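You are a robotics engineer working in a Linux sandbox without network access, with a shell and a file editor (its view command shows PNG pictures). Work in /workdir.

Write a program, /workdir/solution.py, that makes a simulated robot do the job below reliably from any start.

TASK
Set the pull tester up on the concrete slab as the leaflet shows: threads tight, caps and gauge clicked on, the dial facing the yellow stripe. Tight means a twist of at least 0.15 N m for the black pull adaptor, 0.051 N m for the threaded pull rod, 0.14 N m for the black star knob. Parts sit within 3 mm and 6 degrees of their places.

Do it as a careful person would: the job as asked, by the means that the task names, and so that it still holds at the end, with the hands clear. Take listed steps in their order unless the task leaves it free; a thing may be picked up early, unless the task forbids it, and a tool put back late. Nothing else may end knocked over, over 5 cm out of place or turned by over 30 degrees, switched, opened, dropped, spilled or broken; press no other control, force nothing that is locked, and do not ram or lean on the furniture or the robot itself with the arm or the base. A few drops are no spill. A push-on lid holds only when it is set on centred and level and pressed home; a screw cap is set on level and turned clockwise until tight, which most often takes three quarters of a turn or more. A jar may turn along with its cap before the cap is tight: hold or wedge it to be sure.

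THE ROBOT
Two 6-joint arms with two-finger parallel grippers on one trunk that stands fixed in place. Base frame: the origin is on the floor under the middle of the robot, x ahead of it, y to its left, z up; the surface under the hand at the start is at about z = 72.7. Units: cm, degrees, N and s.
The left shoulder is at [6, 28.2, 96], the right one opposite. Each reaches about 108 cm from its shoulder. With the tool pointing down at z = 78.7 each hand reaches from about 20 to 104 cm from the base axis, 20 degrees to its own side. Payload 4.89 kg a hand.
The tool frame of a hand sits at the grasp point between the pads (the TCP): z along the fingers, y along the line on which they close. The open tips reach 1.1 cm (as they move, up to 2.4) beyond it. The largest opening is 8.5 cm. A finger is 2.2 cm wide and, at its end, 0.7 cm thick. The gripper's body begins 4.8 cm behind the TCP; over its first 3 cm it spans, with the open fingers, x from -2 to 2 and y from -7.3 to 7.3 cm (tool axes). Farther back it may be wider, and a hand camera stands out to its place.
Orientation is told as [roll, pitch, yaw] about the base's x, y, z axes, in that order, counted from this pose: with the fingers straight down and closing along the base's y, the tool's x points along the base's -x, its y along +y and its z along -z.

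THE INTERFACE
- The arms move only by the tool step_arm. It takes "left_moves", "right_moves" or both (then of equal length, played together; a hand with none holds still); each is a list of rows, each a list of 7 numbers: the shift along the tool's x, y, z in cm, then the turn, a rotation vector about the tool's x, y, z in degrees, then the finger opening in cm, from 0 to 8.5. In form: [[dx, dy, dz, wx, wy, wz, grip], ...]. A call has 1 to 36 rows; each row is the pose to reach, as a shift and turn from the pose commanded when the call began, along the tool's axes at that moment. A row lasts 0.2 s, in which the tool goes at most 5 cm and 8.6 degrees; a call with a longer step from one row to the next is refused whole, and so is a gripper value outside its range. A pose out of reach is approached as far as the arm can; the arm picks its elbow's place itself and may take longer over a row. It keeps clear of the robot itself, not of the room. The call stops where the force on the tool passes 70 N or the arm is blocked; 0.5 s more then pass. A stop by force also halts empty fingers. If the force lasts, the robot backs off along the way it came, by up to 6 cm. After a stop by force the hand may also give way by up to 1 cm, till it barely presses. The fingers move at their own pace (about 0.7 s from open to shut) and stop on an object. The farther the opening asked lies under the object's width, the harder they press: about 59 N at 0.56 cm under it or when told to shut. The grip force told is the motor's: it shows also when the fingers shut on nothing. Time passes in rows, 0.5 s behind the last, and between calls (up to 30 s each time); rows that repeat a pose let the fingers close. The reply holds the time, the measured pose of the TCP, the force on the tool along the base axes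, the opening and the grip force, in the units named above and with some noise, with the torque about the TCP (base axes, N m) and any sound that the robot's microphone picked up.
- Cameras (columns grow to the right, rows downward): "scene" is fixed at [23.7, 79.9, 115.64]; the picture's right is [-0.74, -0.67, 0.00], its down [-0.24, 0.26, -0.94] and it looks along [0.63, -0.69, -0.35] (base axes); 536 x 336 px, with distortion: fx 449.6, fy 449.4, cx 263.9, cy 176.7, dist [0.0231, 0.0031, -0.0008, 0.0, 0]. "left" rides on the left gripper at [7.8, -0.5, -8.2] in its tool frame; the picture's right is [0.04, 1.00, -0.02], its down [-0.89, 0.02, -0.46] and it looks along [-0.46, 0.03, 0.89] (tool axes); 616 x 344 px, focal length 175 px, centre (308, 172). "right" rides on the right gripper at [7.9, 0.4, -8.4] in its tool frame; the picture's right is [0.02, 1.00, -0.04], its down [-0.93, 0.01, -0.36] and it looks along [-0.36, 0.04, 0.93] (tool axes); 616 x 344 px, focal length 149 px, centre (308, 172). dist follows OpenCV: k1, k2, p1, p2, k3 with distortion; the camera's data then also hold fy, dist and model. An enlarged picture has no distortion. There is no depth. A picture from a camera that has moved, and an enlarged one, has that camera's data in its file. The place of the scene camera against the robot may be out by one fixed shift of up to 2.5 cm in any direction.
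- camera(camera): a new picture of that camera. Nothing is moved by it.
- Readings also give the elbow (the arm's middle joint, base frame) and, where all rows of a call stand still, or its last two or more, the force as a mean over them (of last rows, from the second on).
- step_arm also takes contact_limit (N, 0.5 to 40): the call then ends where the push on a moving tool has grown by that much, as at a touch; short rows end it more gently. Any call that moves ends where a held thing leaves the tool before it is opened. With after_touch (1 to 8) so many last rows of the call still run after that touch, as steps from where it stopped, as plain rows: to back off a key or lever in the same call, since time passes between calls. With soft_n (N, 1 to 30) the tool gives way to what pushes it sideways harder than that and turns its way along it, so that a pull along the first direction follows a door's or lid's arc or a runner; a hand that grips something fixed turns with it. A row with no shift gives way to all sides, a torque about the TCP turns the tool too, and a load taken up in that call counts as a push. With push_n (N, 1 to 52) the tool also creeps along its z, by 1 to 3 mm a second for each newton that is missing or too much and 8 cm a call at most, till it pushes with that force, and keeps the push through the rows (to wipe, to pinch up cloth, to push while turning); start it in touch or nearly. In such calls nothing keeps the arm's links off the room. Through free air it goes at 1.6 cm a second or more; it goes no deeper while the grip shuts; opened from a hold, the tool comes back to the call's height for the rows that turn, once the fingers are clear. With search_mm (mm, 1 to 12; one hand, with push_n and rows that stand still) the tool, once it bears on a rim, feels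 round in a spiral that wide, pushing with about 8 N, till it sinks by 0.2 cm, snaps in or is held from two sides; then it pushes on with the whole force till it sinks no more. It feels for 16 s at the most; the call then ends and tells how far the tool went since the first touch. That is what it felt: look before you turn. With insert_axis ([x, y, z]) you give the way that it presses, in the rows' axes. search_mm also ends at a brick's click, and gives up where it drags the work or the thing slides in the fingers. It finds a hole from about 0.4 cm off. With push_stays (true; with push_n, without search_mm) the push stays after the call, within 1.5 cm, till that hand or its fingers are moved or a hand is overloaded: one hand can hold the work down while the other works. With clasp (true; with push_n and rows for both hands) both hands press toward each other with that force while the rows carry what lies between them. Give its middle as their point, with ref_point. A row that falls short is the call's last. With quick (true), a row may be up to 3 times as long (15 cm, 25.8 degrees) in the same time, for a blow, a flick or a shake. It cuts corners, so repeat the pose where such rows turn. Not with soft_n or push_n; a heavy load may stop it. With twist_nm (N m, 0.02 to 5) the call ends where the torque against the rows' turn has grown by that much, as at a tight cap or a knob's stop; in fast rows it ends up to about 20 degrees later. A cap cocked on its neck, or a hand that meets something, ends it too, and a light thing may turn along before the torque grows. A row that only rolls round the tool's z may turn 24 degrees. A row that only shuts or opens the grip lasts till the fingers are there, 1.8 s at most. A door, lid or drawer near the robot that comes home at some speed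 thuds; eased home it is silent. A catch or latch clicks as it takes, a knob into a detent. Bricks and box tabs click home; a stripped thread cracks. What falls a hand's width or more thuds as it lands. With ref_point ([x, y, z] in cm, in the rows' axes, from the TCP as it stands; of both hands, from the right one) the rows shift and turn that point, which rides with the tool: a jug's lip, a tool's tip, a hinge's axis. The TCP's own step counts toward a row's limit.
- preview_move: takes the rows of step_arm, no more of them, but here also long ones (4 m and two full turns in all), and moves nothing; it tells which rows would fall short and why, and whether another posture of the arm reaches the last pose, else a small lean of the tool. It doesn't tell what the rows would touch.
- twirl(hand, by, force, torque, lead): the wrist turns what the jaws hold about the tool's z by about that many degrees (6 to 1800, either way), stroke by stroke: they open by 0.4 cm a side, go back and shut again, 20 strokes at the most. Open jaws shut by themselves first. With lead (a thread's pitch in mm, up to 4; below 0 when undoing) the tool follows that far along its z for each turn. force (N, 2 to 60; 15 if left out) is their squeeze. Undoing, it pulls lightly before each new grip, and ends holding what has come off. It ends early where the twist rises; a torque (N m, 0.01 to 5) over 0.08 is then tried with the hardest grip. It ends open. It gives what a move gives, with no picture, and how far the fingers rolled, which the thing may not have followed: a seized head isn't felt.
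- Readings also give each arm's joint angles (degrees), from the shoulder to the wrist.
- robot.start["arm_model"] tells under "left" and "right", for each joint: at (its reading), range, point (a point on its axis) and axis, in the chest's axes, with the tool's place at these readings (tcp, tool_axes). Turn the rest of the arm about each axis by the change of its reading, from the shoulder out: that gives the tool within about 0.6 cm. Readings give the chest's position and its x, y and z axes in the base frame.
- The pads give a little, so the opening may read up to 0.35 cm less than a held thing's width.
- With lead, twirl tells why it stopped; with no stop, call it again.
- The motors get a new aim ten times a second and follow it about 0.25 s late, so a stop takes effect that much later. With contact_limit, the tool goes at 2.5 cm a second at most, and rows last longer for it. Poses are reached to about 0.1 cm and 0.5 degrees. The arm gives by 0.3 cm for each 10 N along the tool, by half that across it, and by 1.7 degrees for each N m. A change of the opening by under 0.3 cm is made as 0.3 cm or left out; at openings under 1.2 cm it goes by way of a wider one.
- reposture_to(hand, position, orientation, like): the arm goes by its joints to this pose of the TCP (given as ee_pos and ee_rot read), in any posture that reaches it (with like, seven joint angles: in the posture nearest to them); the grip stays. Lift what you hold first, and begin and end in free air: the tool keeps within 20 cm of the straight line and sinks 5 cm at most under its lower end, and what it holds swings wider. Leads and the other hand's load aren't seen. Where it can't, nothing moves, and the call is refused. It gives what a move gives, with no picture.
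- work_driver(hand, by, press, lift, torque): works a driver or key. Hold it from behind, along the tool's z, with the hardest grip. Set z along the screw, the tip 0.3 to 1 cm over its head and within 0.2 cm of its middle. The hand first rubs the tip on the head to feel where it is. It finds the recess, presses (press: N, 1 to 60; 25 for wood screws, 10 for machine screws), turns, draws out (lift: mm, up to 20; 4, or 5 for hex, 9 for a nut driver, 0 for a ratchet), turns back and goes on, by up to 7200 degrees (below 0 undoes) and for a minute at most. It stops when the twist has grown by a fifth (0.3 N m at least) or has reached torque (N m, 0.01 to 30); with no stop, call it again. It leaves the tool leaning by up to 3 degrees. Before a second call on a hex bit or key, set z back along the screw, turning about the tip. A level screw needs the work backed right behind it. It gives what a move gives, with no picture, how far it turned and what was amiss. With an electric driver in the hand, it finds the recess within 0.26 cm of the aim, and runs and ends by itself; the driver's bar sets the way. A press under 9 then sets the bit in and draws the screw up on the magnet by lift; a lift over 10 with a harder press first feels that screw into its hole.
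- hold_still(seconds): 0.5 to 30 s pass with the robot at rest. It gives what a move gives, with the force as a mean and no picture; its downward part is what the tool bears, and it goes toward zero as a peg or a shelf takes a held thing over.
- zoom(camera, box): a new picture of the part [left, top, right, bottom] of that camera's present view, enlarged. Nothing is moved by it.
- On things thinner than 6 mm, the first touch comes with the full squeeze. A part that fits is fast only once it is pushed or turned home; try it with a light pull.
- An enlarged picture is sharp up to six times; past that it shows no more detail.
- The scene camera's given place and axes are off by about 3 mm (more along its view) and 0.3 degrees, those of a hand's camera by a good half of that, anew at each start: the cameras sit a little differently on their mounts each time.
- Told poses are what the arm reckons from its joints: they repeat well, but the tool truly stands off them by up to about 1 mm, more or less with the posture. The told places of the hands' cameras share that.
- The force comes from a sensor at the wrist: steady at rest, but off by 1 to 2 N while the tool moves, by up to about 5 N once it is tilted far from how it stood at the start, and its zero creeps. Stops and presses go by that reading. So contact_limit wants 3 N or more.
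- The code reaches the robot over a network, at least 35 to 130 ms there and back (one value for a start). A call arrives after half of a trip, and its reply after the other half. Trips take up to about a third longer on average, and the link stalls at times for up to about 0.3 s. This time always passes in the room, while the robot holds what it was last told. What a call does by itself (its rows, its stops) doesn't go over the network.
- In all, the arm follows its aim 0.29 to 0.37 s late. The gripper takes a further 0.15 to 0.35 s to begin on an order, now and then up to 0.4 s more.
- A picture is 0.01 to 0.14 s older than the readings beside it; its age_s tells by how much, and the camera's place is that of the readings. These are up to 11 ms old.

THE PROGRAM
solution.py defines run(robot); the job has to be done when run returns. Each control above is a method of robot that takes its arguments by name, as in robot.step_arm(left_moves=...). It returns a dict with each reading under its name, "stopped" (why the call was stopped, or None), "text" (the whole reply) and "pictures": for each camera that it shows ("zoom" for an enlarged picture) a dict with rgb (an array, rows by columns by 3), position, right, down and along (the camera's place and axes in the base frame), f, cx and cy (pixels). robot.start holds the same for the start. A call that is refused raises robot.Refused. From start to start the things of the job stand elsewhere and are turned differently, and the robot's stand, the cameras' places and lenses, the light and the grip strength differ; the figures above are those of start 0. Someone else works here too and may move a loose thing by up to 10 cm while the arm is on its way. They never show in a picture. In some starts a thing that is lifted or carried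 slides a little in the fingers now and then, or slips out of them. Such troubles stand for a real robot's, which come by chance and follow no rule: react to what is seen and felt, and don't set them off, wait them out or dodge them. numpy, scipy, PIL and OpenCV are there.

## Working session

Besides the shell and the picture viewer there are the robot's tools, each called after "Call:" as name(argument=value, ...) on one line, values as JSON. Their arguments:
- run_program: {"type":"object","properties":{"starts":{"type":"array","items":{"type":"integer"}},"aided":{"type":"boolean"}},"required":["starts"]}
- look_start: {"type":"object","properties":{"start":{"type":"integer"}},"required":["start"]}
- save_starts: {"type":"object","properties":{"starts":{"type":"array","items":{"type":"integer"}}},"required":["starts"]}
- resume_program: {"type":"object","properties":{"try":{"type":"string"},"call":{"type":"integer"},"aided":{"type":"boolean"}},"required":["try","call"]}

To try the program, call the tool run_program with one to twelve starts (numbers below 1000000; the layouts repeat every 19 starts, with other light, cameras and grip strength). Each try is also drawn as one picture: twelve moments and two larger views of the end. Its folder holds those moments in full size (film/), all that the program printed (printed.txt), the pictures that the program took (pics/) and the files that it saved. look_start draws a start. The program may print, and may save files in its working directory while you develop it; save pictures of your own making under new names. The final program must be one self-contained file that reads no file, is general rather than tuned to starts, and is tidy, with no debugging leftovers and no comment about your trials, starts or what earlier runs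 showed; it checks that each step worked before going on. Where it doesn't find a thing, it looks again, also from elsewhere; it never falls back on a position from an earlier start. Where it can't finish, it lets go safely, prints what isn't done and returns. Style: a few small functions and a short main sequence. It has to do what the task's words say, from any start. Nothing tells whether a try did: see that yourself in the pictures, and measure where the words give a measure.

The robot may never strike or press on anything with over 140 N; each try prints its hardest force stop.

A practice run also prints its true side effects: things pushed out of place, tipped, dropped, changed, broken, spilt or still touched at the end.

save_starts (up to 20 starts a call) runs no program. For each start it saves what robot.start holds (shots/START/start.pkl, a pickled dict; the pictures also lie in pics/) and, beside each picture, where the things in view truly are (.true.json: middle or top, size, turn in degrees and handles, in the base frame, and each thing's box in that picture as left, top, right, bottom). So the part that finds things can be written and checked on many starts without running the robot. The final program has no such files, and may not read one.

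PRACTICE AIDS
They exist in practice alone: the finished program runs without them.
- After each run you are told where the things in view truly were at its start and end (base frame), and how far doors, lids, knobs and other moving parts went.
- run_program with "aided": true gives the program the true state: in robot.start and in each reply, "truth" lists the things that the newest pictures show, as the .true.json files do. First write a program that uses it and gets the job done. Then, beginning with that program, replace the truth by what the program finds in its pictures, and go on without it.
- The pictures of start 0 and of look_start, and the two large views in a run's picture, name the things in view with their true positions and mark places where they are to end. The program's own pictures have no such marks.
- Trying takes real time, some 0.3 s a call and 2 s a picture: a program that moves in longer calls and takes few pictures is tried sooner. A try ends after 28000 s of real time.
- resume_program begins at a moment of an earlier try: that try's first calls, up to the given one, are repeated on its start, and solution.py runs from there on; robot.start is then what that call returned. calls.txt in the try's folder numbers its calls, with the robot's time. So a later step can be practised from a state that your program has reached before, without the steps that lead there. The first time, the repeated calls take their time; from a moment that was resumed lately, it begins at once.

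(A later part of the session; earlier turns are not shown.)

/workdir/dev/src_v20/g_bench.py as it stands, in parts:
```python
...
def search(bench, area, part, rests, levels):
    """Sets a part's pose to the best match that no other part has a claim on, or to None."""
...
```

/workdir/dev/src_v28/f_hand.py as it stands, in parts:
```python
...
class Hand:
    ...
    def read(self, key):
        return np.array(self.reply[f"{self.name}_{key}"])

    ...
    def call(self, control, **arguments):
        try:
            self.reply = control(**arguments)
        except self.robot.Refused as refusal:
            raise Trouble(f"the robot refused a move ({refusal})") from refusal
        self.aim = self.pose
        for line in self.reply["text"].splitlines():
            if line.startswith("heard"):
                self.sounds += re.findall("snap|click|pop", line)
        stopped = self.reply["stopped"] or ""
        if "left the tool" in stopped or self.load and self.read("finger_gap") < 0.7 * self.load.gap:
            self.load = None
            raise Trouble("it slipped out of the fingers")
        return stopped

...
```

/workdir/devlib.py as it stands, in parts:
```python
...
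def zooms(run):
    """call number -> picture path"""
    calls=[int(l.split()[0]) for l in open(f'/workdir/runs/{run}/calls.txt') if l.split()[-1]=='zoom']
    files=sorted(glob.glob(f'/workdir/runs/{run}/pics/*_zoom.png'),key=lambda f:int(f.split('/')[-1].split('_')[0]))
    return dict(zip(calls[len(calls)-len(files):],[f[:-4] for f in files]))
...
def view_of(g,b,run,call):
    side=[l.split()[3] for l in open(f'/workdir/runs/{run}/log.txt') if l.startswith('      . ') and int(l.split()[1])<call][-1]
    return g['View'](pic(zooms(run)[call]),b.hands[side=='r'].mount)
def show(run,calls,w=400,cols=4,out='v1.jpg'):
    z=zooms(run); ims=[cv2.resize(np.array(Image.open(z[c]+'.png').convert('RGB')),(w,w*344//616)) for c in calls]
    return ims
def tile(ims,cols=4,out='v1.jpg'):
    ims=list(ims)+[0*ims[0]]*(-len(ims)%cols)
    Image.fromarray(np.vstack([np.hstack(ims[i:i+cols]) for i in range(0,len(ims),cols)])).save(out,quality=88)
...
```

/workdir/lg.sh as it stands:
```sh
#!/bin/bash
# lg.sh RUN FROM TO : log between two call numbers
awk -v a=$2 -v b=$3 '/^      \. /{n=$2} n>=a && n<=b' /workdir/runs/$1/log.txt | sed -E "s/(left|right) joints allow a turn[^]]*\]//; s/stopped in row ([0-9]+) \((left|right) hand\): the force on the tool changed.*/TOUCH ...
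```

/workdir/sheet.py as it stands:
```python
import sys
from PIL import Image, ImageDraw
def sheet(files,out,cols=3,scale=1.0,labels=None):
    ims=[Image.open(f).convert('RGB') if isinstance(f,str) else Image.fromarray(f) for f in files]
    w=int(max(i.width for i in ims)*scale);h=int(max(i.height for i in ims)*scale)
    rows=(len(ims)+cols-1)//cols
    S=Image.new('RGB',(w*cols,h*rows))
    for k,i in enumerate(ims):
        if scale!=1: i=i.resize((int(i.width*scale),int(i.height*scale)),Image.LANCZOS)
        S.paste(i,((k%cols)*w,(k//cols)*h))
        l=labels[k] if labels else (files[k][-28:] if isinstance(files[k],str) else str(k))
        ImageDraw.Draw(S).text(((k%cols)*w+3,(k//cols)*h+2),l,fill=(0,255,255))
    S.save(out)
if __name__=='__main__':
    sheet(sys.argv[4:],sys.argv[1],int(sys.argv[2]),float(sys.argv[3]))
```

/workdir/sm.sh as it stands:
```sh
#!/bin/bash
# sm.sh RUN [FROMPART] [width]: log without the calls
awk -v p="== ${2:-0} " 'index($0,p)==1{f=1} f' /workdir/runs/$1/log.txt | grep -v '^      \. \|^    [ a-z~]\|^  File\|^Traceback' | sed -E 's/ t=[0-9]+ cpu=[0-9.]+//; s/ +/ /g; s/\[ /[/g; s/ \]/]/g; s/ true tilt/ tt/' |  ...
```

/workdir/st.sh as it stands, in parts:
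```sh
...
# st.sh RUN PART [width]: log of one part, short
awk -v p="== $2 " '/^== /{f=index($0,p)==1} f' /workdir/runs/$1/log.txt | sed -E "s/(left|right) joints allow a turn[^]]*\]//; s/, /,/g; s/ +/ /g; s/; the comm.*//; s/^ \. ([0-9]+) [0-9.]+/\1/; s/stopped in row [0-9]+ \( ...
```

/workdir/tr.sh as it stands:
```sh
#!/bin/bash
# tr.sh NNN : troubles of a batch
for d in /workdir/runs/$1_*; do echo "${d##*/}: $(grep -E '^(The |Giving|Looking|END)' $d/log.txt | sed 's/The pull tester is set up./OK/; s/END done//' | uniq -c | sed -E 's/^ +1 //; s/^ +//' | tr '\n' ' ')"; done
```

Call:
run_program(starts=[19,20,21,22,23,24,25,26], aided=true)

```text
start 19: the program ran to its end; ended at 541 s after 341 calls; force stops 0; side effects: none; picture: runs/028_start19/film.png
truly, at the start (base frame, cm): tester foot plate middle [68.5, 33.5, 73.3], turned 132.0 degrees; red tester bridge middle [84.7, 42.2, 73.8], turned 170.0 degrees; blue load cell middle [88.2, 28.5, 74.1], turned 166.0 degrees; tester leg middle [92.0, -13.8, 79.1], turned 112.0 degrees; bearing washer middle [83.6, -20.7, 74.7], turned -93.0 degrees; tester leg middle [91.9, -19.4, 79.1], turned 110.0 degrees; bearing washer middle [83.4, -27.4, 74.7], turned 95.0 degrees; brass ball cage middle [83.8, -14.0, 74.7], turned -89.0 degrees; black pull adaptor middle [97.6, -6.1, 74.3], turned 5.0 degrees; threaded pull rod middle [91.7, -25.1, 80.6], turned 53.0 degrees; black star knob middle [71.4, -33.2, 75.3], turned -92.0 degrees; load gauge middle [105.1, -11.6, 73.8], turned 20.0 degrees; black leg cap middle [65.3, -9.6, 73.6], turned 97.0 degrees; black leg cap middle [105.5, 6.6, 73.6], turned -83.0 degrees; tester parts board middle [83.0, -22.7, 74.1], turned -92.0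 degrees; concrete test slab middle [85.1, 8.4, 76.6], turned -84.0 degrees
truly, at the end (base frame, cm): tester foot plate middle [68.5, 33.5, 73.3], turned 132.0 degrees; red tester bridge middle [84.7, 42.2, 73.8], turned 170.0 degrees; blue load cell middle [88.2, 28.5, 74.1], turned 166.0 degrees; tester leg middle [92.0, -13.8, 79.1], turned 112.0 degrees; bearing washer middle [83.6, -20.7, 74.7], turned -93.0 degrees; tester leg middle [91.9, -19.4, 79.1], turned 110.0 degrees; bearing washer middle [83.4, -27.4, 74.7], turned 95.0 degrees; brass ball cage middle [83.8, -14.0, 74.7], turned -89.0 degrees; black pull adaptor middle [97.6, -6.1, 74.3], turned 5.0 degrees; threaded pull rod middle [91.7, -25.1, 80.6], turned 53.0 degrees; black star knob middle [71.4, -33.2, 75.3], turned -92.0 degrees; load gauge middle [105.1, -11.6, 73.8], turned 20.0 degrees; black leg cap middle [65.3, -9.6, 73.6], turned 97.0 degrees; black leg cap middle [107.5, 12.8, 73.6], turned -82.0 degrees

start 20: the program ran to its end; ended at 1887 s after 906 calls; force stops 0; side effects: none; picture: runs/028_start20/film.png
truly, at the start (base frame, cm): tester foot plate middle [40.7, 12.5, 73.2], turned -99.0 degrees; red tester bridge middle [52.5, 25.9, 73.7], turned -101.0 degrees; blue load cell middle [61.8, 11.7, 74.0], turned -161.0 degrees; tester leg middle [59.9, -27.7, 78.7], turned 24.0 degrees; bearing washer middle [52.6, -30.0, 74.5], turned -76.0 degrees; tester leg middle [61.2, -32.8, 78.7], turned -52.0 degrees; bearing washer middle [54.1, -36.0, 74.5], turned 94.0 degrees; brass ball cage middle [55.7, -42.0, 74.6], turned -60.0 degrees; black pull adaptor middle [79.3, -12.2, 74.2], turned 80.0 degrees; threaded pull rod middle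 [62.5, -37.9, 80.0], turned -76.0 degrees; black star knob middle [38.7, -46.0, 74.2], turned 154.0 degrees; load gauge middle [46.7, -34.7, 74.6], turned 97.0 degrees; black leg cap middle [42.3, -7.6, 73.5], turned 17.0 degrees; black leg cap middle [75.8, -27.7, 73.5], turned 135.0 degrees; pull tester leaflet middle [78.1, 13.2, 85.1], turned -88.0 degrees; concrete test slab middle [57.7, -8.4, 76.3], turned -61.0 degrees
truly, at the end (base frame, cm): tester foot plate middle [57.6, -8.4, 78.9], turned -61.0 degrees; red tester bridge middle [57.6, -8.3, 86.1], turned 120.0 degrees; blue load cell middle [61.9, -1.7, 82.8], turned -157.0 degrees; tester leg middle [60.8, -14.0, 83.0], turned 5.0 degrees; bearing washer middle [52.6, -30.0, 74.5], turned -76.0 degrees; tester leg middle [54.5, -2.7, 83.0], turned -40.0 degrees; bearing washer middle [54.1, -36.0, 74.5], turned 94.0 degrees; brass ball cage middle [55.7, -42.0, 74.6], turned -60.0 degrees; black pull adaptor middle [57.6, -8.4, 79.9], turned -92.0 degrees; threaded pull rod middle [57.6, -8.4, 86.2], turned 1.0 degrees; black star knob middle [38.7, -46.0, 74.2], turned 154.0 degrees; load gauge middle [46.7, -34.7, 74.6], turned 97.0 degrees; black leg cap middle [54.5, -2.7, 87.4], turned -27.0 degrees; black leg cap middle [60.8, -14.0, 87.4], turned 117.0 degrees; tester parts board middle [54.1, -38.0, 73.9], turned -76.0 degrees

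start 21: the program ran to its end; ended at 1283 s after 680 calls; force stops 0; side effects: none; picture: runs/028_start21/film.png
truly, at the start (base frame, cm): tester foot plate middle [52.1, 45.7, 73.6], turned -109.0 degrees; red tester bridge middle [67.7, 37.9, 74.1], turned 71.0 degrees; blue load cell middle [77.0, 28.5, 74.5], turned 50.0 degrees; tester leg middle [74.5, -11.7, 79.8], turned 67.0 degrees; bearing washer middle [65.7, -19.0, 75.1], turned 104.0 degrees; tester leg middle [74.3, -17.6, 79.8], turned 172.0 degrees; bearing washer middle [65.5, -26.0, 75.1], turned 89.0 degrees; brass ball cage middle [65.9, -12.0, 75.1], turned -108.0 degrees; black pull adaptor middle [85.4, 18.5, 74.7], turned 22.0 degrees; threaded pull rod middle [74.2, -23.5, 81.3], turned 48.0 degrees; black star knob middle [54.3, -40.2, 74.7], turned -145.0 degrees; load gauge middle [69.9, -40.1, 74.2], turned -61.0 degrees; black leg cap middle [47.6, -24.5, 73.9], turned 123.0 degrees; black leg cap middle [57.2, -16.5, 74.9], turned -173.0 degrees; tester parts board middle [65.1, -21.1, 74.4], turned -92.0 degrees; concrete test slab middle [67.4, 10.8, 77.1], turned -65.0 degrees
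truly, at the end (base frame, cm): tester foot plate middle [67.4, 10.7, 80.1], turned 115.0 degrees; red tester bridge middle [67.7, 37.9, 74.1], turned 71.0 degrees; blue load cell middle [77.0, 28.5, 74.5], turned 50.0 degrees; tester leg middle [74.5, -11.7, 79.8], turned 67.0 degrees; bearing washer middle [65.7, -19.0, 75.1], turned 104.0 degrees; tester leg middle [74.3, -17.6, 79.8], turned 172.0 degrees; bearing washer middle [65.5, -26.0, 75.1], turned 89.0 degrees; brass ball cage middle [65.9, -12.0, 75.1], turned -108.0 degrees; black pull adaptor middle [67.4, 10.8, 81.2], turned -91.0 degrees; threaded pull rod middle [64.3, 11.6, 88.2], turned 47.0 degrees; black star knob middle [54.3, -40.2, 74.7], turned -145.0 degrees; load gauge middle [69.9, -40.1, 74.2], turned -61.0 degrees; black leg cap middle [47.6, -24.5, 73.9], turned 123.0 degrees; black leg cap middle [57.2, -16.5, 74.9], turned -174.0 degrees

start 22: the program ran to its end; ended at 2878 s after 1415 calls; force stops 0; side effects: pt gauge on the floor; pt leg0 was dropped, not set down; pt gauge was dropped, not set down; pt bridge was dropped, not set down; pt cell was dropped, not set down; pt rod was dropped, not set down; picture: runs/028_start22/film.png
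truly, at the start (base frame, cm): tester foot plate middle [45.8, 26.5, 73.1], turned -93.0 degrees; red tester bridge middle [61.8, 41.0, 73.5], turned 144.0 degrees; blue load cell middle [64.0, 30.7, 73.9], turned -127.0 degrees; tester leg middle [67.3, -18.9, 78.4], turned -106.0 degrees; bearing washer middle [60.0, -17.2, 74.4], turned 69.0 degrees; tester leg middle [65.9, -23.8, 78.4], turned -106.0 degrees; bearing washer middle [56.6, -28.9, 74.4], turned -106.0 degrees; brass ball cage middle [58.3, -23.1, 74.4], turned 64.0 degrees; black pull adaptor middle [77.0, 0.7, 74.0], turned 160.0 degrees; threaded pull rod middle [64.5, -28.8, 79.7], turned -129.0 degrees; black star knob middle [45.3, -22.3, 74.0], turned -47.0 degrees; load gauge middle [79.1, -16.0, 73.6], turned -46.0 degrees; black leg cap middle [48.9, 0.5, 73.3], turned 85.0 degrees; black leg cap middle [40.7, -2.2, 73.3], turned 15.0 degrees; concrete test slab middle [59.4, 8.1, 76.1], turned -55.0 degrees; tester parts board middle [57.3, -24.7, 73.8], turned -106.0 degrees
truly, at the end (base frame, cm): tester foot plate middle [59.3, 8.1, 78.7], turned 125.0 degrees; red tester bridge middle [59.4, 8.2, 85.7], turned 125.0 degrees; blue load cell middle [57.3, 6.8, 87.5], turned -55.0 degrees; tester leg middle [55.7, 13.4, 82.7], turned 112.0 degrees; bearing washer middle [59.4, 8.1, 89.1], turned -117.0 degrees; tester leg middle [63.0, 3.0, 82.7], turned -164.0 degrees; bearing washer middle [59.4, 8.2, 90.1], turned -68.0 degrees; brass ball cage middle [59.4, 8.1, 89.6], turned 113.0 degrees; black pull adaptor middle [59.4, 8.1, 79.7], turned -125.0 degrees; threaded pull rod middle [59.4, 8.1, 85.9], turned -131.0 degrees; black star knob middle [59.4, 8.1, 91.8], turned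 145.0 degrees; load gauge middle [31.2, -4.4, 0.6], turned -46.0 degrees; black leg cap middle [63.0, 3.0, 87.0], turned 43.0 degrees; black leg cap middle [55.7, 13.4, 87.0], turned 43.0 degrees; tester parts board middle [57.4, -24.8, 73.8], turned -106.0 degrees

start 23: the program ran to its end; ended at 3281 s after 1459 calls; force stops 0; side effects: pt cell was dropped, not set down; picture: runs/028_start23/film.png
truly, at the start (base frame, cm): tester foot plate middle [48.3, 31.7, 74.0], turned -85.0 degrees; red tester bridge middle [69.1, 31.6, 74.5], turned 129.0 degrees; blue load cell middle [80.9, 28.1, 74.8], turned 179.0 degrees; tester leg middle [69.7, -16.4, 80.0], turned -11.0 degrees; bearing washer middle [63.6, -25.8, 75.4], turned 103.0 degrees; tester leg middle [71.3, -21.9, 80.0], turned 117.0 degrees; bearing washer middle [65.5, -32.3, 75.4], turned -71.0 degrees; brass ball cage middle [61.8, -19.2, 75.5], turned 103.0 degrees; black pull adaptor middle [48.2, 4.1, 75.1], turned -133.0 degrees; threaded pull rod middle [72.9, -27.5, 81.4], turned -65.0 degrees; black star knob middle [50.0, -14.5, 75.1], turned -76.0 degrees; load gauge middle [97.4, -12.8, 74.5], turned -104.0 degrees; black leg cap middle [96.2, -18.7, 74.3], turned 173.0 degrees; black leg cap middle [51.6, -7.4, 74.3], turned 48.0 degrees; tester parts board middle [63.7, -27.9, 74.8], turned -74.0 degrees; concrete test slab middle [65.0, 5.7, 77.4], turned -80.0 degrees
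truly, at the end (base frame, cm): tester foot plate middle [65.0, 5.7, 80.3], turned -80.0 degrees; red tester bridge middle [64.9, 5.7, 88.1], turned 100.0 degrees; blue load cell middle [80.1, 26.7, 75.5], turned 82.0 degrees; tester leg middle [63.7, 12.7, 84.7], turned -12.0 degrees; bearing washer middle [63.6, -25.8, 75.4], turned 103.0 degrees; tester leg middle [66.2, -1.3, 84.7], turned 164.0 degrees; bearing washer middle [65.5, -32.3, 75.4], turned -71.0 degrees; brass ball cage middle [61.8, -19.2, 75.5], turned 103.0 degrees; black pull adaptor middle [65.0, 5.7, 81.4], turned -63.0 degrees; threaded pull rod middle [65.0, 5.7, 88.3], turned 128.0 degrees; black star knob middle [50.0, -14.5, 75.1], turned -76.0 degrees; load gauge middle [97.4, -12.8, 74.5], turned -104.0 degrees; black leg cap middle [66.2, -1.3, 89.6], turned 160.0 degrees; black leg cap middle [63.7, 12.7, 89.6], turned 20.0 degrees

start 24: the program ran to its end; ended at 1480 s after 703 calls; force stops 0; side effects: none; picture: runs/028_start24/film.png
truly, at the start (base frame, cm): tester foot plate middle [53.4, 34.7, 73.7], turned -116.0 degrees; red tester bridge middle [64.4, 36.8, 74.1], turned -90.0 degrees; blue load cell middle [76.9, 25.0, 74.4], turned -55.0 degrees; tester leg middle [77.2, -11.8, 79.0], turned 77.0 degrees; bearing washer middle [70.2, -18.8, 75.0], turned -76.0 degrees; tester leg middle [77.9, -22.1, 79.0], turned -3.0 degrees; bearing washer middle [70.6, -24.7, 75.0], turned 116.0 degrees; brass ball cage middle [69.8, -12.8, 75.0], turned 76.0 degrees; black pull adaptor middle [88.0, -32.1, 74.6], turned -24.0 degrees; threaded pull rod middle [77.6, -16.9, 80.3], turned -54.0 degrees; black star knob middle [61.1, -37.7, 74.6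], turned -80.0 degrees; load gauge middle [71.8, -36.7, 74.2], turned 50.0 degrees; black leg cap middle [82.9, -12.1, 73.9], turned 141.0 degrees; black leg cap middle [55.9, 6.8, 73.9], turned -155.0 degrees; concrete test slab middle [69.2, 9.2, 76.7], turned -112.0 degrees; tester parts board middle [69.9, -20.7, 74.4], turned -86.0 degrees
truly, at the end (base frame, cm): tester foot plate middle [69.2, 9.1, 79.3], turned -112.0 degrees; red tester bridge middle [69.2, 9.2, 86.2], turned -112.0 degrees; blue load cell middle [67.0, 10.1, 88.0], turned -112.0 degrees; tester leg middle [66.8, 3.3, 83.2], turned 83.0 degrees; bearing washer middle [69.3, 9.2, 89.5], turned -61.0 degrees; tester leg middle [71.6, 15.0, 83.2], turned 13.0 degrees; bearing washer middle [69.2, 9.1, 90.5], turned 136.0 degrees; brass ball cage middle [69.2, 9.1, 90.0], turned 97.0 degrees; black pull adaptor middle [69.2, 9.2, 80.2], turned -177.0 degrees; threaded pull rod middle [69.2, 9.2, 86.4], turned -99.0 degrees; black star knob middle [69.2, 9.2, 92.3], turned 135.0 degrees; load gauge middle [63.9, 11.4, 91.6], turned -112.0 degrees; black leg cap middle [66.8, 3.3, 87.5], turned 153.0 degrees; black leg cap middle [71.6, 15.0, 87.5], turned -109.0 degrees

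start 25: the program ran to its end; ended at 1285 s after 630 calls; force stops 0; side effects: none; picture: runs/028_start25/film.png
truly, at the start (base frame, cm): tester foot plate middle [48.4, 28.0, 74.3], turned 62.0 degrees; red tester bridge middle [61.3, 33.8, 74.8], turned -77.0 degrees; blue load cell middle [77.3, 23.4, 75.2], turned -89.0 degrees; tester leg middle [75.6, -25.8, 80.4], turned 5.0 degrees; bearing washer middle [65.8, -15.5, 75.8], turned 107.0 degrees; tester leg middle [74.9, -19.9, 80.4], turned 92.0 degrees; bearing washer middle [66.6, -22.4, 75.8], turned -100.0 degrees; brass ball cage middle [67.4, -29.4, 75.8], turned 101.0 degrees; black pull adaptor middle [52.0, -38.5, 75.4], turned 19.0 degrees; threaded pull rod middle [74.3, -14.1, 81.9], turned 100.0 degrees; black star knob middle [57.5, -23.5, 76.4], turned -134.0 degrees; load gauge middle [63.1, -42.7, 74.9], turned -101.0 degrees; black leg cap middle [53.3, -1.6, 74.6], turned -164.0 degrees; black leg cap middle [46.9, -11.2, 74.6], turned -129.0 degrees; tester parts board middle [66.3, -24.6, 75.1], turned -84.0 degrees; concrete test slab middle [66.1, 4.5, 77.7], turned -84.0 degrees
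truly, at the end (base frame, cm): tester foot plate middle [66.1, 4.5, 80.7], turned -84.0 degrees; red tester bridge middle [61.3, 33.8, 74.8], turned -77.0 degrees; blue load cell middle [77.3, 23.4, 75.2], turned -89.0 degrees; tester leg middle [65.4, 11.7, 85.2], turned 87.0 degrees; bearing washer middle [65.8, -15.5, 75.8], turned 107.0 degrees; tester leg middle [65.5, -12.1, 75.8], turned 95.0 degrees; bearing washer middle [66.6, -22.4, 75.8], turned -100.0 degrees; brass ball cage middle [67.4, -29.4, 75.8], turned 101.0 degrees; black pull adaptor middle [66.1, 4.5, 81.8], turned -137.0 degrees; threaded pull rod middle [66.1, 4.5, 88.9], turned 118.0 degrees; black star knob middle [57.5, -23.5, 76.4], turned -135.0 degrees; load gauge middle [63.1, -42.7, 74.9], turned -101.0 degrees; black leg cap middle [53.3, -1.6, 74.6], turned -164.0 degrees; black leg cap middle [46.9, -11.2, 74.6], turned -129.0 degrees

start 26: the program ran to its end; ended at 2307 s after 999 calls; force stops 0; side effects: none; picture: runs/028_start26/film.png
truly, at the start (base frame, cm): tester foot plate middle [43.0, 30.6, 73.1], turned -120.0 degrees; red tester bridge middle [56.0, 37.4, 73.5], turned -107.0 degrees; blue load cell middle [69.9, 30.9, 73.9], turned -114.0 degrees; tester leg middle [69.4, -14.3, 78.8], turned 126.0 degrees; bearing washer middle [61.1, -21.1, 74.4], turned 106.0 degrees; tester leg middle [69.1, -25.4, 78.8], turned 116.0 degrees; bearing washer middle [60.9, -27.7, 74.4], turned 106.0 degrees; brass ball cage middle [61.3, -14.6, 74.5], turned 96.0 degrees; black pull adaptor middle [46.5, 14.2, 74.1], turned 68.0 degrees; threaded pull rod middle [69.2, -19.9, 80.2], turned 48.0 degrees; black star knob middle [57.6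, -39.2, 74.1], turned -50.0 degrees; load gauge middle [44.0, -28.1, 73.6], turned -110.0 degrees; black leg cap middle [42.3, -9.6, 73.3], turned 150.0 degrees; black leg cap middle [43.6, -14.9, 73.3], turned 72.0 degrees; concrete test slab middle [63.4, 7.2, 76.3], turned -75.0 degrees; tester parts board middle [60.6, -23.1, 73.8], turned -92.0 degrees
truly, at the end (base frame, cm): tester foot plate middle [63.3, 7.2, 79.1], turned 105.0 degrees; red tester bridge middle [89.1, 8.4, 73.5], turned 154.0 degrees; blue load cell middle [69.9, 30.9, 73.9], turned -114.0 degrees; tester leg middle [61.4, 13.7, 83.4], turned 122.0 degrees; bearing washer middle [61.1, -21.1, 74.4], turned 106.0 degrees; tester leg middle [65.0, 0.6, 83.4], turned 172.0 degrees; bearing washer middle [60.9, -27.7, 74.4], turned 106.0 degrees; brass ball cage middle [61.3, -14.6, 74.5], turned 96.0 degrees; black pull adaptor middle [63.3, 7.2, 80.2], turned -151.0 degrees; threaded pull rod middle [63.3, 7.2, 86.8], turned 64.0 degrees; black star knob middle [57.6, -39.2, 74.1], turned -50.0 degrees; load gauge middle [44.0, -28.1, 73.6], turned -110.0 degrees; black leg cap middle [42.3, -9.6, 73.3], turned 150.0 degrees; black leg cap middle [43.6, -14.9, 73.3], turned 72.0 degrees; tester parts board middle [60.6, -23.1, 73.8], turned -92.0 degrees
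```

```bash
cd /workdir; ./tr.sh 028 | sed 's/it slipped out of the fingers/SLIP/g; s/Not in place.*//; s/The //g'; for s in 19 20 21 22 23 24 25 26; do echo $s $(grep -A400 -h 'INJECT ' runs/028_start$s/log.txt | grep -o 'INJECT .*\|INJECTED' | sed 's/INJECTED/!/; s/INJECT //'); done
```

```text
028_start19: cap: it doesn't lie as it did. 7 cap: neither hand has a way to take it. Giving up, since the cap can't be put in place. 
028_start20: pull rod: SLIP. bridge: it doesn't lie as it did. load cell: SLIP. 7 load cell: something is in the fingers' way. Giving up, since the load cell can't be put in place. 
028_start21: foot plate: SLIP. pull rod: SLIP. pull rod: it is no longer on its thread. Giving up, since the pull rod can't be found. 
028_start22: foot plate: SLIP. pull rod: SLIP. pull rod: something is in the fingers' way. 2 leg: SLIP. bridge: SLIP. load cell: SLIP. washer: SLIP. gauge: SLIP. Giving up, since the gauge can't be found. 
028_start23: pull rod: SLIP. bridge: it doesn't lie as it did. 2 cap: SLIP. load cell: SLIP. 7 load cell: something is in the fingers' way. Giving up, since the load cell can't be put in place. 
028_start24: bridge: it doesn't lie as it did. OK  
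028_start25: adaptor: it doesn't lie as it did. leg: SLIP. 7 leg: neither hand has a way to take it. Giving up, since the leg can't be put in place. 
028_start26: adaptor: SLIP. pull rod: SLIP. bridge: SLIP. 7 bridge: neither hand has a way to take it. Giving up, since the bridge can't be put in place. 
19
20 pull rod 3 ! load cell 27 !
21 foot plate 7 ! pull rod 23 !
22 foot plate 23 ! pull rod 27 ! leg 17 ! leg 8 ! bridge 23 ! load cell 15 ! washer 26 ! gauge 45 !
23 pull rod 29 ! cap 5 ! cap 28 ! load cell 10 !
24
25 leg 8 !
26 adaptor 10 ! pull rod 34 ! bridge 40 !
```

```bash
cd /workdir && grep -v '^      \. ' runs/028_start19/log.txt | grep -v 'follow_slab\|find_fixture\|measure_slab' | sed -E 's/ t=[0-9]+ cpu=[0-9.]+//; s/ +/ /g' | cut -c1-150 | sed -n '13,24p'
```

```text
 matches [105] cap px6 q 0.83 [65.38 -9.68 72.75] yaw 83.5 tilt 0.0 err [ 0.08 -0.08 0.02] true tilt 0
 matches [105] cap px6 q 0.68 [105.68 6.57 72.75] yaw 98.6 tilt 0.0 err [ 0.18 -0.03 0.02] true tilt 0
 plan_relay [105] cap left grasp [0.84 1.2 2.56] pick [104.37 7.22 75.31] yaw 153.6 tilt 40.0 put [68. 0.54 75.32] yaw -90.0 tilt 40.0
 inspect !! it doesn't lie as it did [111] fits [0.04 0.04 0.03]
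The cap: it doesn't lie as it did.
 matches [131] cap px5 q 0.65 [107.69 12.69 72.75] yaw 0.1 tilt 0.0 err [ 0.19 -0.11 0.02] true tilt 0
 matches [142] cap px12 q 0.64 [107.61 12.7 72.75] yaw -152.2 tilt 0.0 err [ 0.11 -0.1 0.02] true tilt 0
 seek [142] cap [107.61 12.7 72.75] yaw -152.2 tilt 0.0 err [ 0.11 -0.1 0.02] true tilt 0
 plan_relay [142] cap None
The cap: neither hand has a way to take it.
 matches [164] cap px5 q 0.67 [107.65 12.69 72.75] yaw -168.3 tilt 0.0 err [ 0.15 -0.11 0.02] true tilt 0
 matches [174] cap px12 q 0.61 [107.54 12.7 72.93] yaw 5.8 tilt 1.5 err [ 0.02 -0.1 0.2 ] true tilt 0
```

```bash
cd /workdir && for s in 20 21 23 25 26; do echo "-- $s"; grep -v '^      \. ' runs/028_start$s/log.txt | awk '/INJECT /{b=""} {b=b"\n"$0} END{print b}' | grep -E 'seek|plan_|inspect|lower|sight_l|^The' | sed -E 's/ t=[0-9]+ cpu=[0-9.]+//; s/ +/ /g; s/true tilt/tt/' | cut -c1-175 | sed -n '2,6p'; done
```

```text
-- 20
 seek [631] load cell [61.4 -0.53 80.3 ] yaw 114.2 tilt 90.0 err [ 0.04 -0.04 -0.07] tt 90
 plan_seating [631] load cell None
 plan_relay [631] load cell left grasp [ 0.52 -0. 0.78] pick [61.72 -1.24 80.82] yaw 114.2 tilt 55.0 put [52.27 14.48 75.11] yaw 60.0 tilt 55.0
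 inspect [637] load cell q [0.67 0.67 0.55] [61.42 -0.48 80.3 ] yaw 113.7 tilt 90.0 err [ 0.05 0.01 -0.07] tt 90
The load cell: something is in the fingers' way.
-- 21
 seek [404] pull rod [72.53 -7.18 74.45] yaw 143.9 tilt 93.6 err [ 0.11 -0.15 0.14] tt 92
 plan_seating [404] pull rod None
 plan_relay [404] pull rod right grasp [-1.67 0.15 6.83] pick [78.59 -3.83 75.69] yaw 29.4 tilt 3.3 put [50.29 4.17 75.67] yaw 30.0 tilt 3.0
 inspect [409] pull rod q [0.39 0.41 0.25] [72.52 -7.29 74.45] yaw 144.8 tilt 93.6 err [ 0.04 -0.17 0.14] tt 92
 sight_load [418] pull rod q [0.47 0.39 0.51] [0. 0. 0.] [ 0. -0. 0.] err [-0.03 -0.07 0.19] tt 90
-- 23
 seek [803] load cell [78.87 26.44 75.47] yaw 144.2 tilt 90.0 err [-0.84 -2.62 -0.05] tt 0 (old)
 plan_seating [803] load cell left grasp [ 1.48 -0. 2.53] pick [80.92 24.96 76.95] yaw -35.8 tilt 30.0 put [63.53 5.43 91.2 ] yaw 10.4 tilt 60.0
 inspect [809] load cell q [0.58 0.65 0.66] [78.8 26.41 75.46] yaw -175.0 tilt 89.5 err [-0.94 -2.64 -0.05] tt 0 (old)
The load cell: something is in the fingers' way.
 seek [916] load cell [78.61 26.06 75.47] yaw 147.1 tilt 90.0 err [-1.06 -2.93 -0.05] tt 0 (old)
-- 25
 seek [406] leg [ 70.48 -11.67 75.78] yaw 5.2 tilt 90.0 err [-0. -0.02 -0.02] tt 90
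 plan_seating [406] leg None
 plan_relay [406] leg None
The leg: neither hand has a way to take it.
 seek [443] leg [ 70.5 -11.66 75.78] yaw 5.1 tilt 90.0 err [ 0.01 -0.01 -0.02] tt 90
-- 26
 seek [508] bridge [82.7 11.53 74.48] yaw -26.0 tilt 180.0 err [-6.4 3.13 -0.07] tt 180
 plan_seating [508] bridge None
 plan_relay [508] bridge None
The bridge: neither hand has a way to take it.
 seek [585] bridge [82.71 11.53 74.48] yaw -26.0 tilt 180.0 err [-6.39 3.13 -0.07] tt 180
```

```bash
cd /workdir && cat > t26.py <<'E'
from devlib import *
import re
ims=[]
for s in (19,20,21,23,25,26):
    run=f'028_start{s}'; T=open(f'runs/{run}/log.txt').read(); T=T[max(0,T.rfind('INJECT ')):]
    c=int(re.search(r'seek \[(\d+)',T).group(1)); z=[k for k in sorted(zooms(run)) if k<=c]
    for im in show(run,[z[-6],z[-1]],w=330):
        im=np.ascontiguousarray(im); cv2.putText(im,str(s),(3,15),0,.5,(0,255,0),1); ims.append(im)
tile(ims,cols=4)
E
python3 t26.py
```

```text
(no output)
```

View /workdir/v1.jpg

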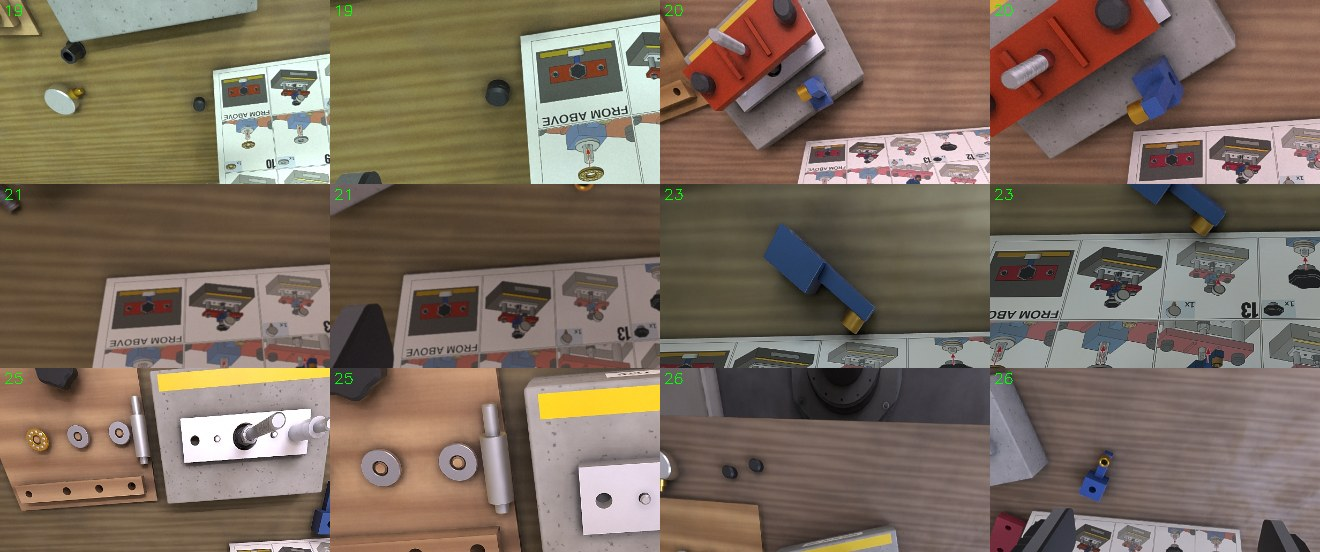

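```bash
cd /workdir && cat > t27.py <<'E'
import glob,re
for f in sorted(glob.glob('runs/02[2678]*/log.txt')):
    L=open(f).read().split('\n')
    for i,l in enumerate(L):
        if l.startswith('The ') and 'slipped' in l:
            c=[x for x in L[max(0,i-12):i] if x.startswith('      . ')]
            if 'INJECTED' in c[-1]: continue
            z=[round(float(re.search(r'\[[-\d.]+, [-\d.]+, ([\d.]+)\]',x).group(1))) for x in c[-2:]]
            s=next((x for x in L[i:i+200] if x.startswith('  seek')),'')
            print(f.split('/')[1][1:].replace('_start','.'),l[4:l.index(':')].split()[-1],z,'tt',s.split('true tilt')[-1].strip()[:3],end='; ')
E
python3 t27.py; echo; ./lg.sh 028_start20 638 640 150;  ./lg.sh 028_start21 419 470 170 | grep -v '^[0-9]' | sed -E 's/ t=[0-9]+ cpu=[0-9.]+//; s/ +/ /g; s/true tilt/tt/' | grep -v follow_; ./sm.sh 028_start21 2 130 | grep matches | tail -22 | awk '{print $7}' | tr '\n' ' '
```

```text
22.10 knob [97, 97] tt ; 22.11 cell [97, 97] tt 0; 22.12 adaptor [79, 86] tt 98; 22.13 cap [99, 99] tt 0 (; 22.2 knob [80, 100] tt 0; 22.5 gauge [97, 97] tt ; 22.5 gauge [97, 97] tt ; 22.5 gauge [96, 97] tt ; 22.5 gauge [97, 97] tt ; 22.7 knob [98, 98] tt 0; 26.15 bridge [75, 79] tt 0; 26.17 cell [96, 96] tt 180; 26.8 adaptor [84, 84] tt ; 26.8 adaptor [84, 84] tt ; 26.8 adaptor [82, 82] tt 98; 27.10 knob [97, 97] tt 0; 27.11 bridge [75, 78] tt 0; 27.11 bridge [78, 96] tt 0; 27.11 cell [79, 93] tt 180; 27.11 cell [76, 79] tt 180; 27.13 plate [78, 86] tt 0; 
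638 1286.1 l  [61.81,-1.15,90.62] [-0.1,55.1,113.9] F [1.3,-0.6,0.3] T -0.12 g 5.4 0.1 
639 1289.5 l {'contact_limit': 6} [61.81,-1.17,86.14] [0.3,54.9,113.7] F [0.7,-0.8,0.9] T -0.04 g 5.4 0.2  TOUCH
The load cell: something is in the fingers' way.
640 1291.5 l  [61.84,-1.15,86.14] [0.1,54.9,113.6] F [2.9,0.3,-0.2] T -0.03 g 6.96 0.0 
 lower [420] True off [0.03 0.06 0.18]
 plan_seating [422] pull rod left grasp [-1.46 0.13 7.82] pick [51.17 4.72 75.6 ] yaw 30.0 tilt 31.9 put [66. 11.3 89.49] yaw -19.7 tilt 60.0
 inspect [430] pull rod q [0.44 0.56 0.45] [44.66 0.95 75.12] yaw -179.0 tilt 98.2 err [0.15 0.13 0.28] tt 92
 plan_seating [430] pull rod left grasp [-1.72 0.15 7.78] pick [51.51 4.98 75.71] yaw 30.2 tilt 33.2 put [65.79 11.35 89.45] yaw -19.8 tilt 65.0
 inspect [433] pull rod q [0.53 0.54 0.46] [44.65 0.93 75.12] yaw -179.1 tilt 98.2 err [0.14 0.11 0.28] tt 92
 sight_load [441] pull rod q [0.51 0.51 0.51] SLID [-0.11 -0.03 0.2 ] [-0.05 -0.4 0.11] err [-0.17 0.08 0.18] tt 6
 lower [443] True off [-0.03 0. 1.34]
The pull rod: it is no longer on its thread.
0.22 0.22 0.18 0.20 0.19 0.19 0.26 0.22 0.20 0.14 0.20 0.17 0.25 0.24 0.22 0.29 0.23 0.26 0.26 0.19 0.19 0.10 
```

```bash
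cd /workdir && ./sm.sh 028_start26 5 140 | grep -E 'matches' | head -8; python3 - <<'E'
from devlib import *
import re
z=sorted(zooms('028_start26')); T=open('runs/028_start26/log.txt').read(); T=T[T.rfind('INJECT '):]
c=[int(x) for x in re.findall(r'matches \[(\d+)',T)[:2]]; i=z.index(c[0]); j=z.index(c[1]); print(z[i-3:i+1],z[j-3:j+1])
z1=sorted(zooms('028_start21')); k=[x for x in z1 if x>443][1:9]; print(k)
tile(show('028_start26',z[i-3:i+1],w=330)+show('028_start21',[433,441,k[4],k[6]],w=330))
E
```

```text
 matches [466] bridge px5 q -0.23 [52.69 1.63 74.48] yaw -76.1 tilt 180.0 err [-36.41 -6.77 -0.07] tt 180
 matches [477] bridge px5 q 0.24 [83.26 11.57 72.38] yaw 153.8 tilt 0.0 err [-5.84 3.17 -0.07] tt 180
 matches [486] bridge px4 q 0.36 [82.7 11.53 74.48] yaw -26.0 tilt 180.0 err [-6.4 3.13 -0.07] tt 180
 matches [497] bridge px5 q -0.03 [38.45 7.06 80.86] yaw 11.0 tilt 75.1 err [-18.77 -30.35 -14.76] tt 0 (old)
 matches [508] bridge px5 q -0.22 [76.77 30.03 80.94] yaw 7.7 tilt 105.5 err [19.55 -7.32 -15.24] tt 0 (old)
 matches [530] bridge px5 q 0.35 [82.68 11.52 74.48] yaw -26.0 tilt 180.0 err [-6.42 3.12 -0.07] tt 180
 matches [539] bridge px4 q 0.36 [82.71 11.53 74.48] yaw -26.0 tilt 180.0 err [-6.39 3.13 -0.07] tt 180
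 matches [548] bridge px5 q 0.35 [82.77 11.49 74.48] yaw -25.9 tilt 180.0 err [-6.33 3.09 -0.07] tt 180
[458, 461, 463, 466] [469, 472, 475, 477]
[460, 462, 464, 467, 470, 472, 474, 476]
```

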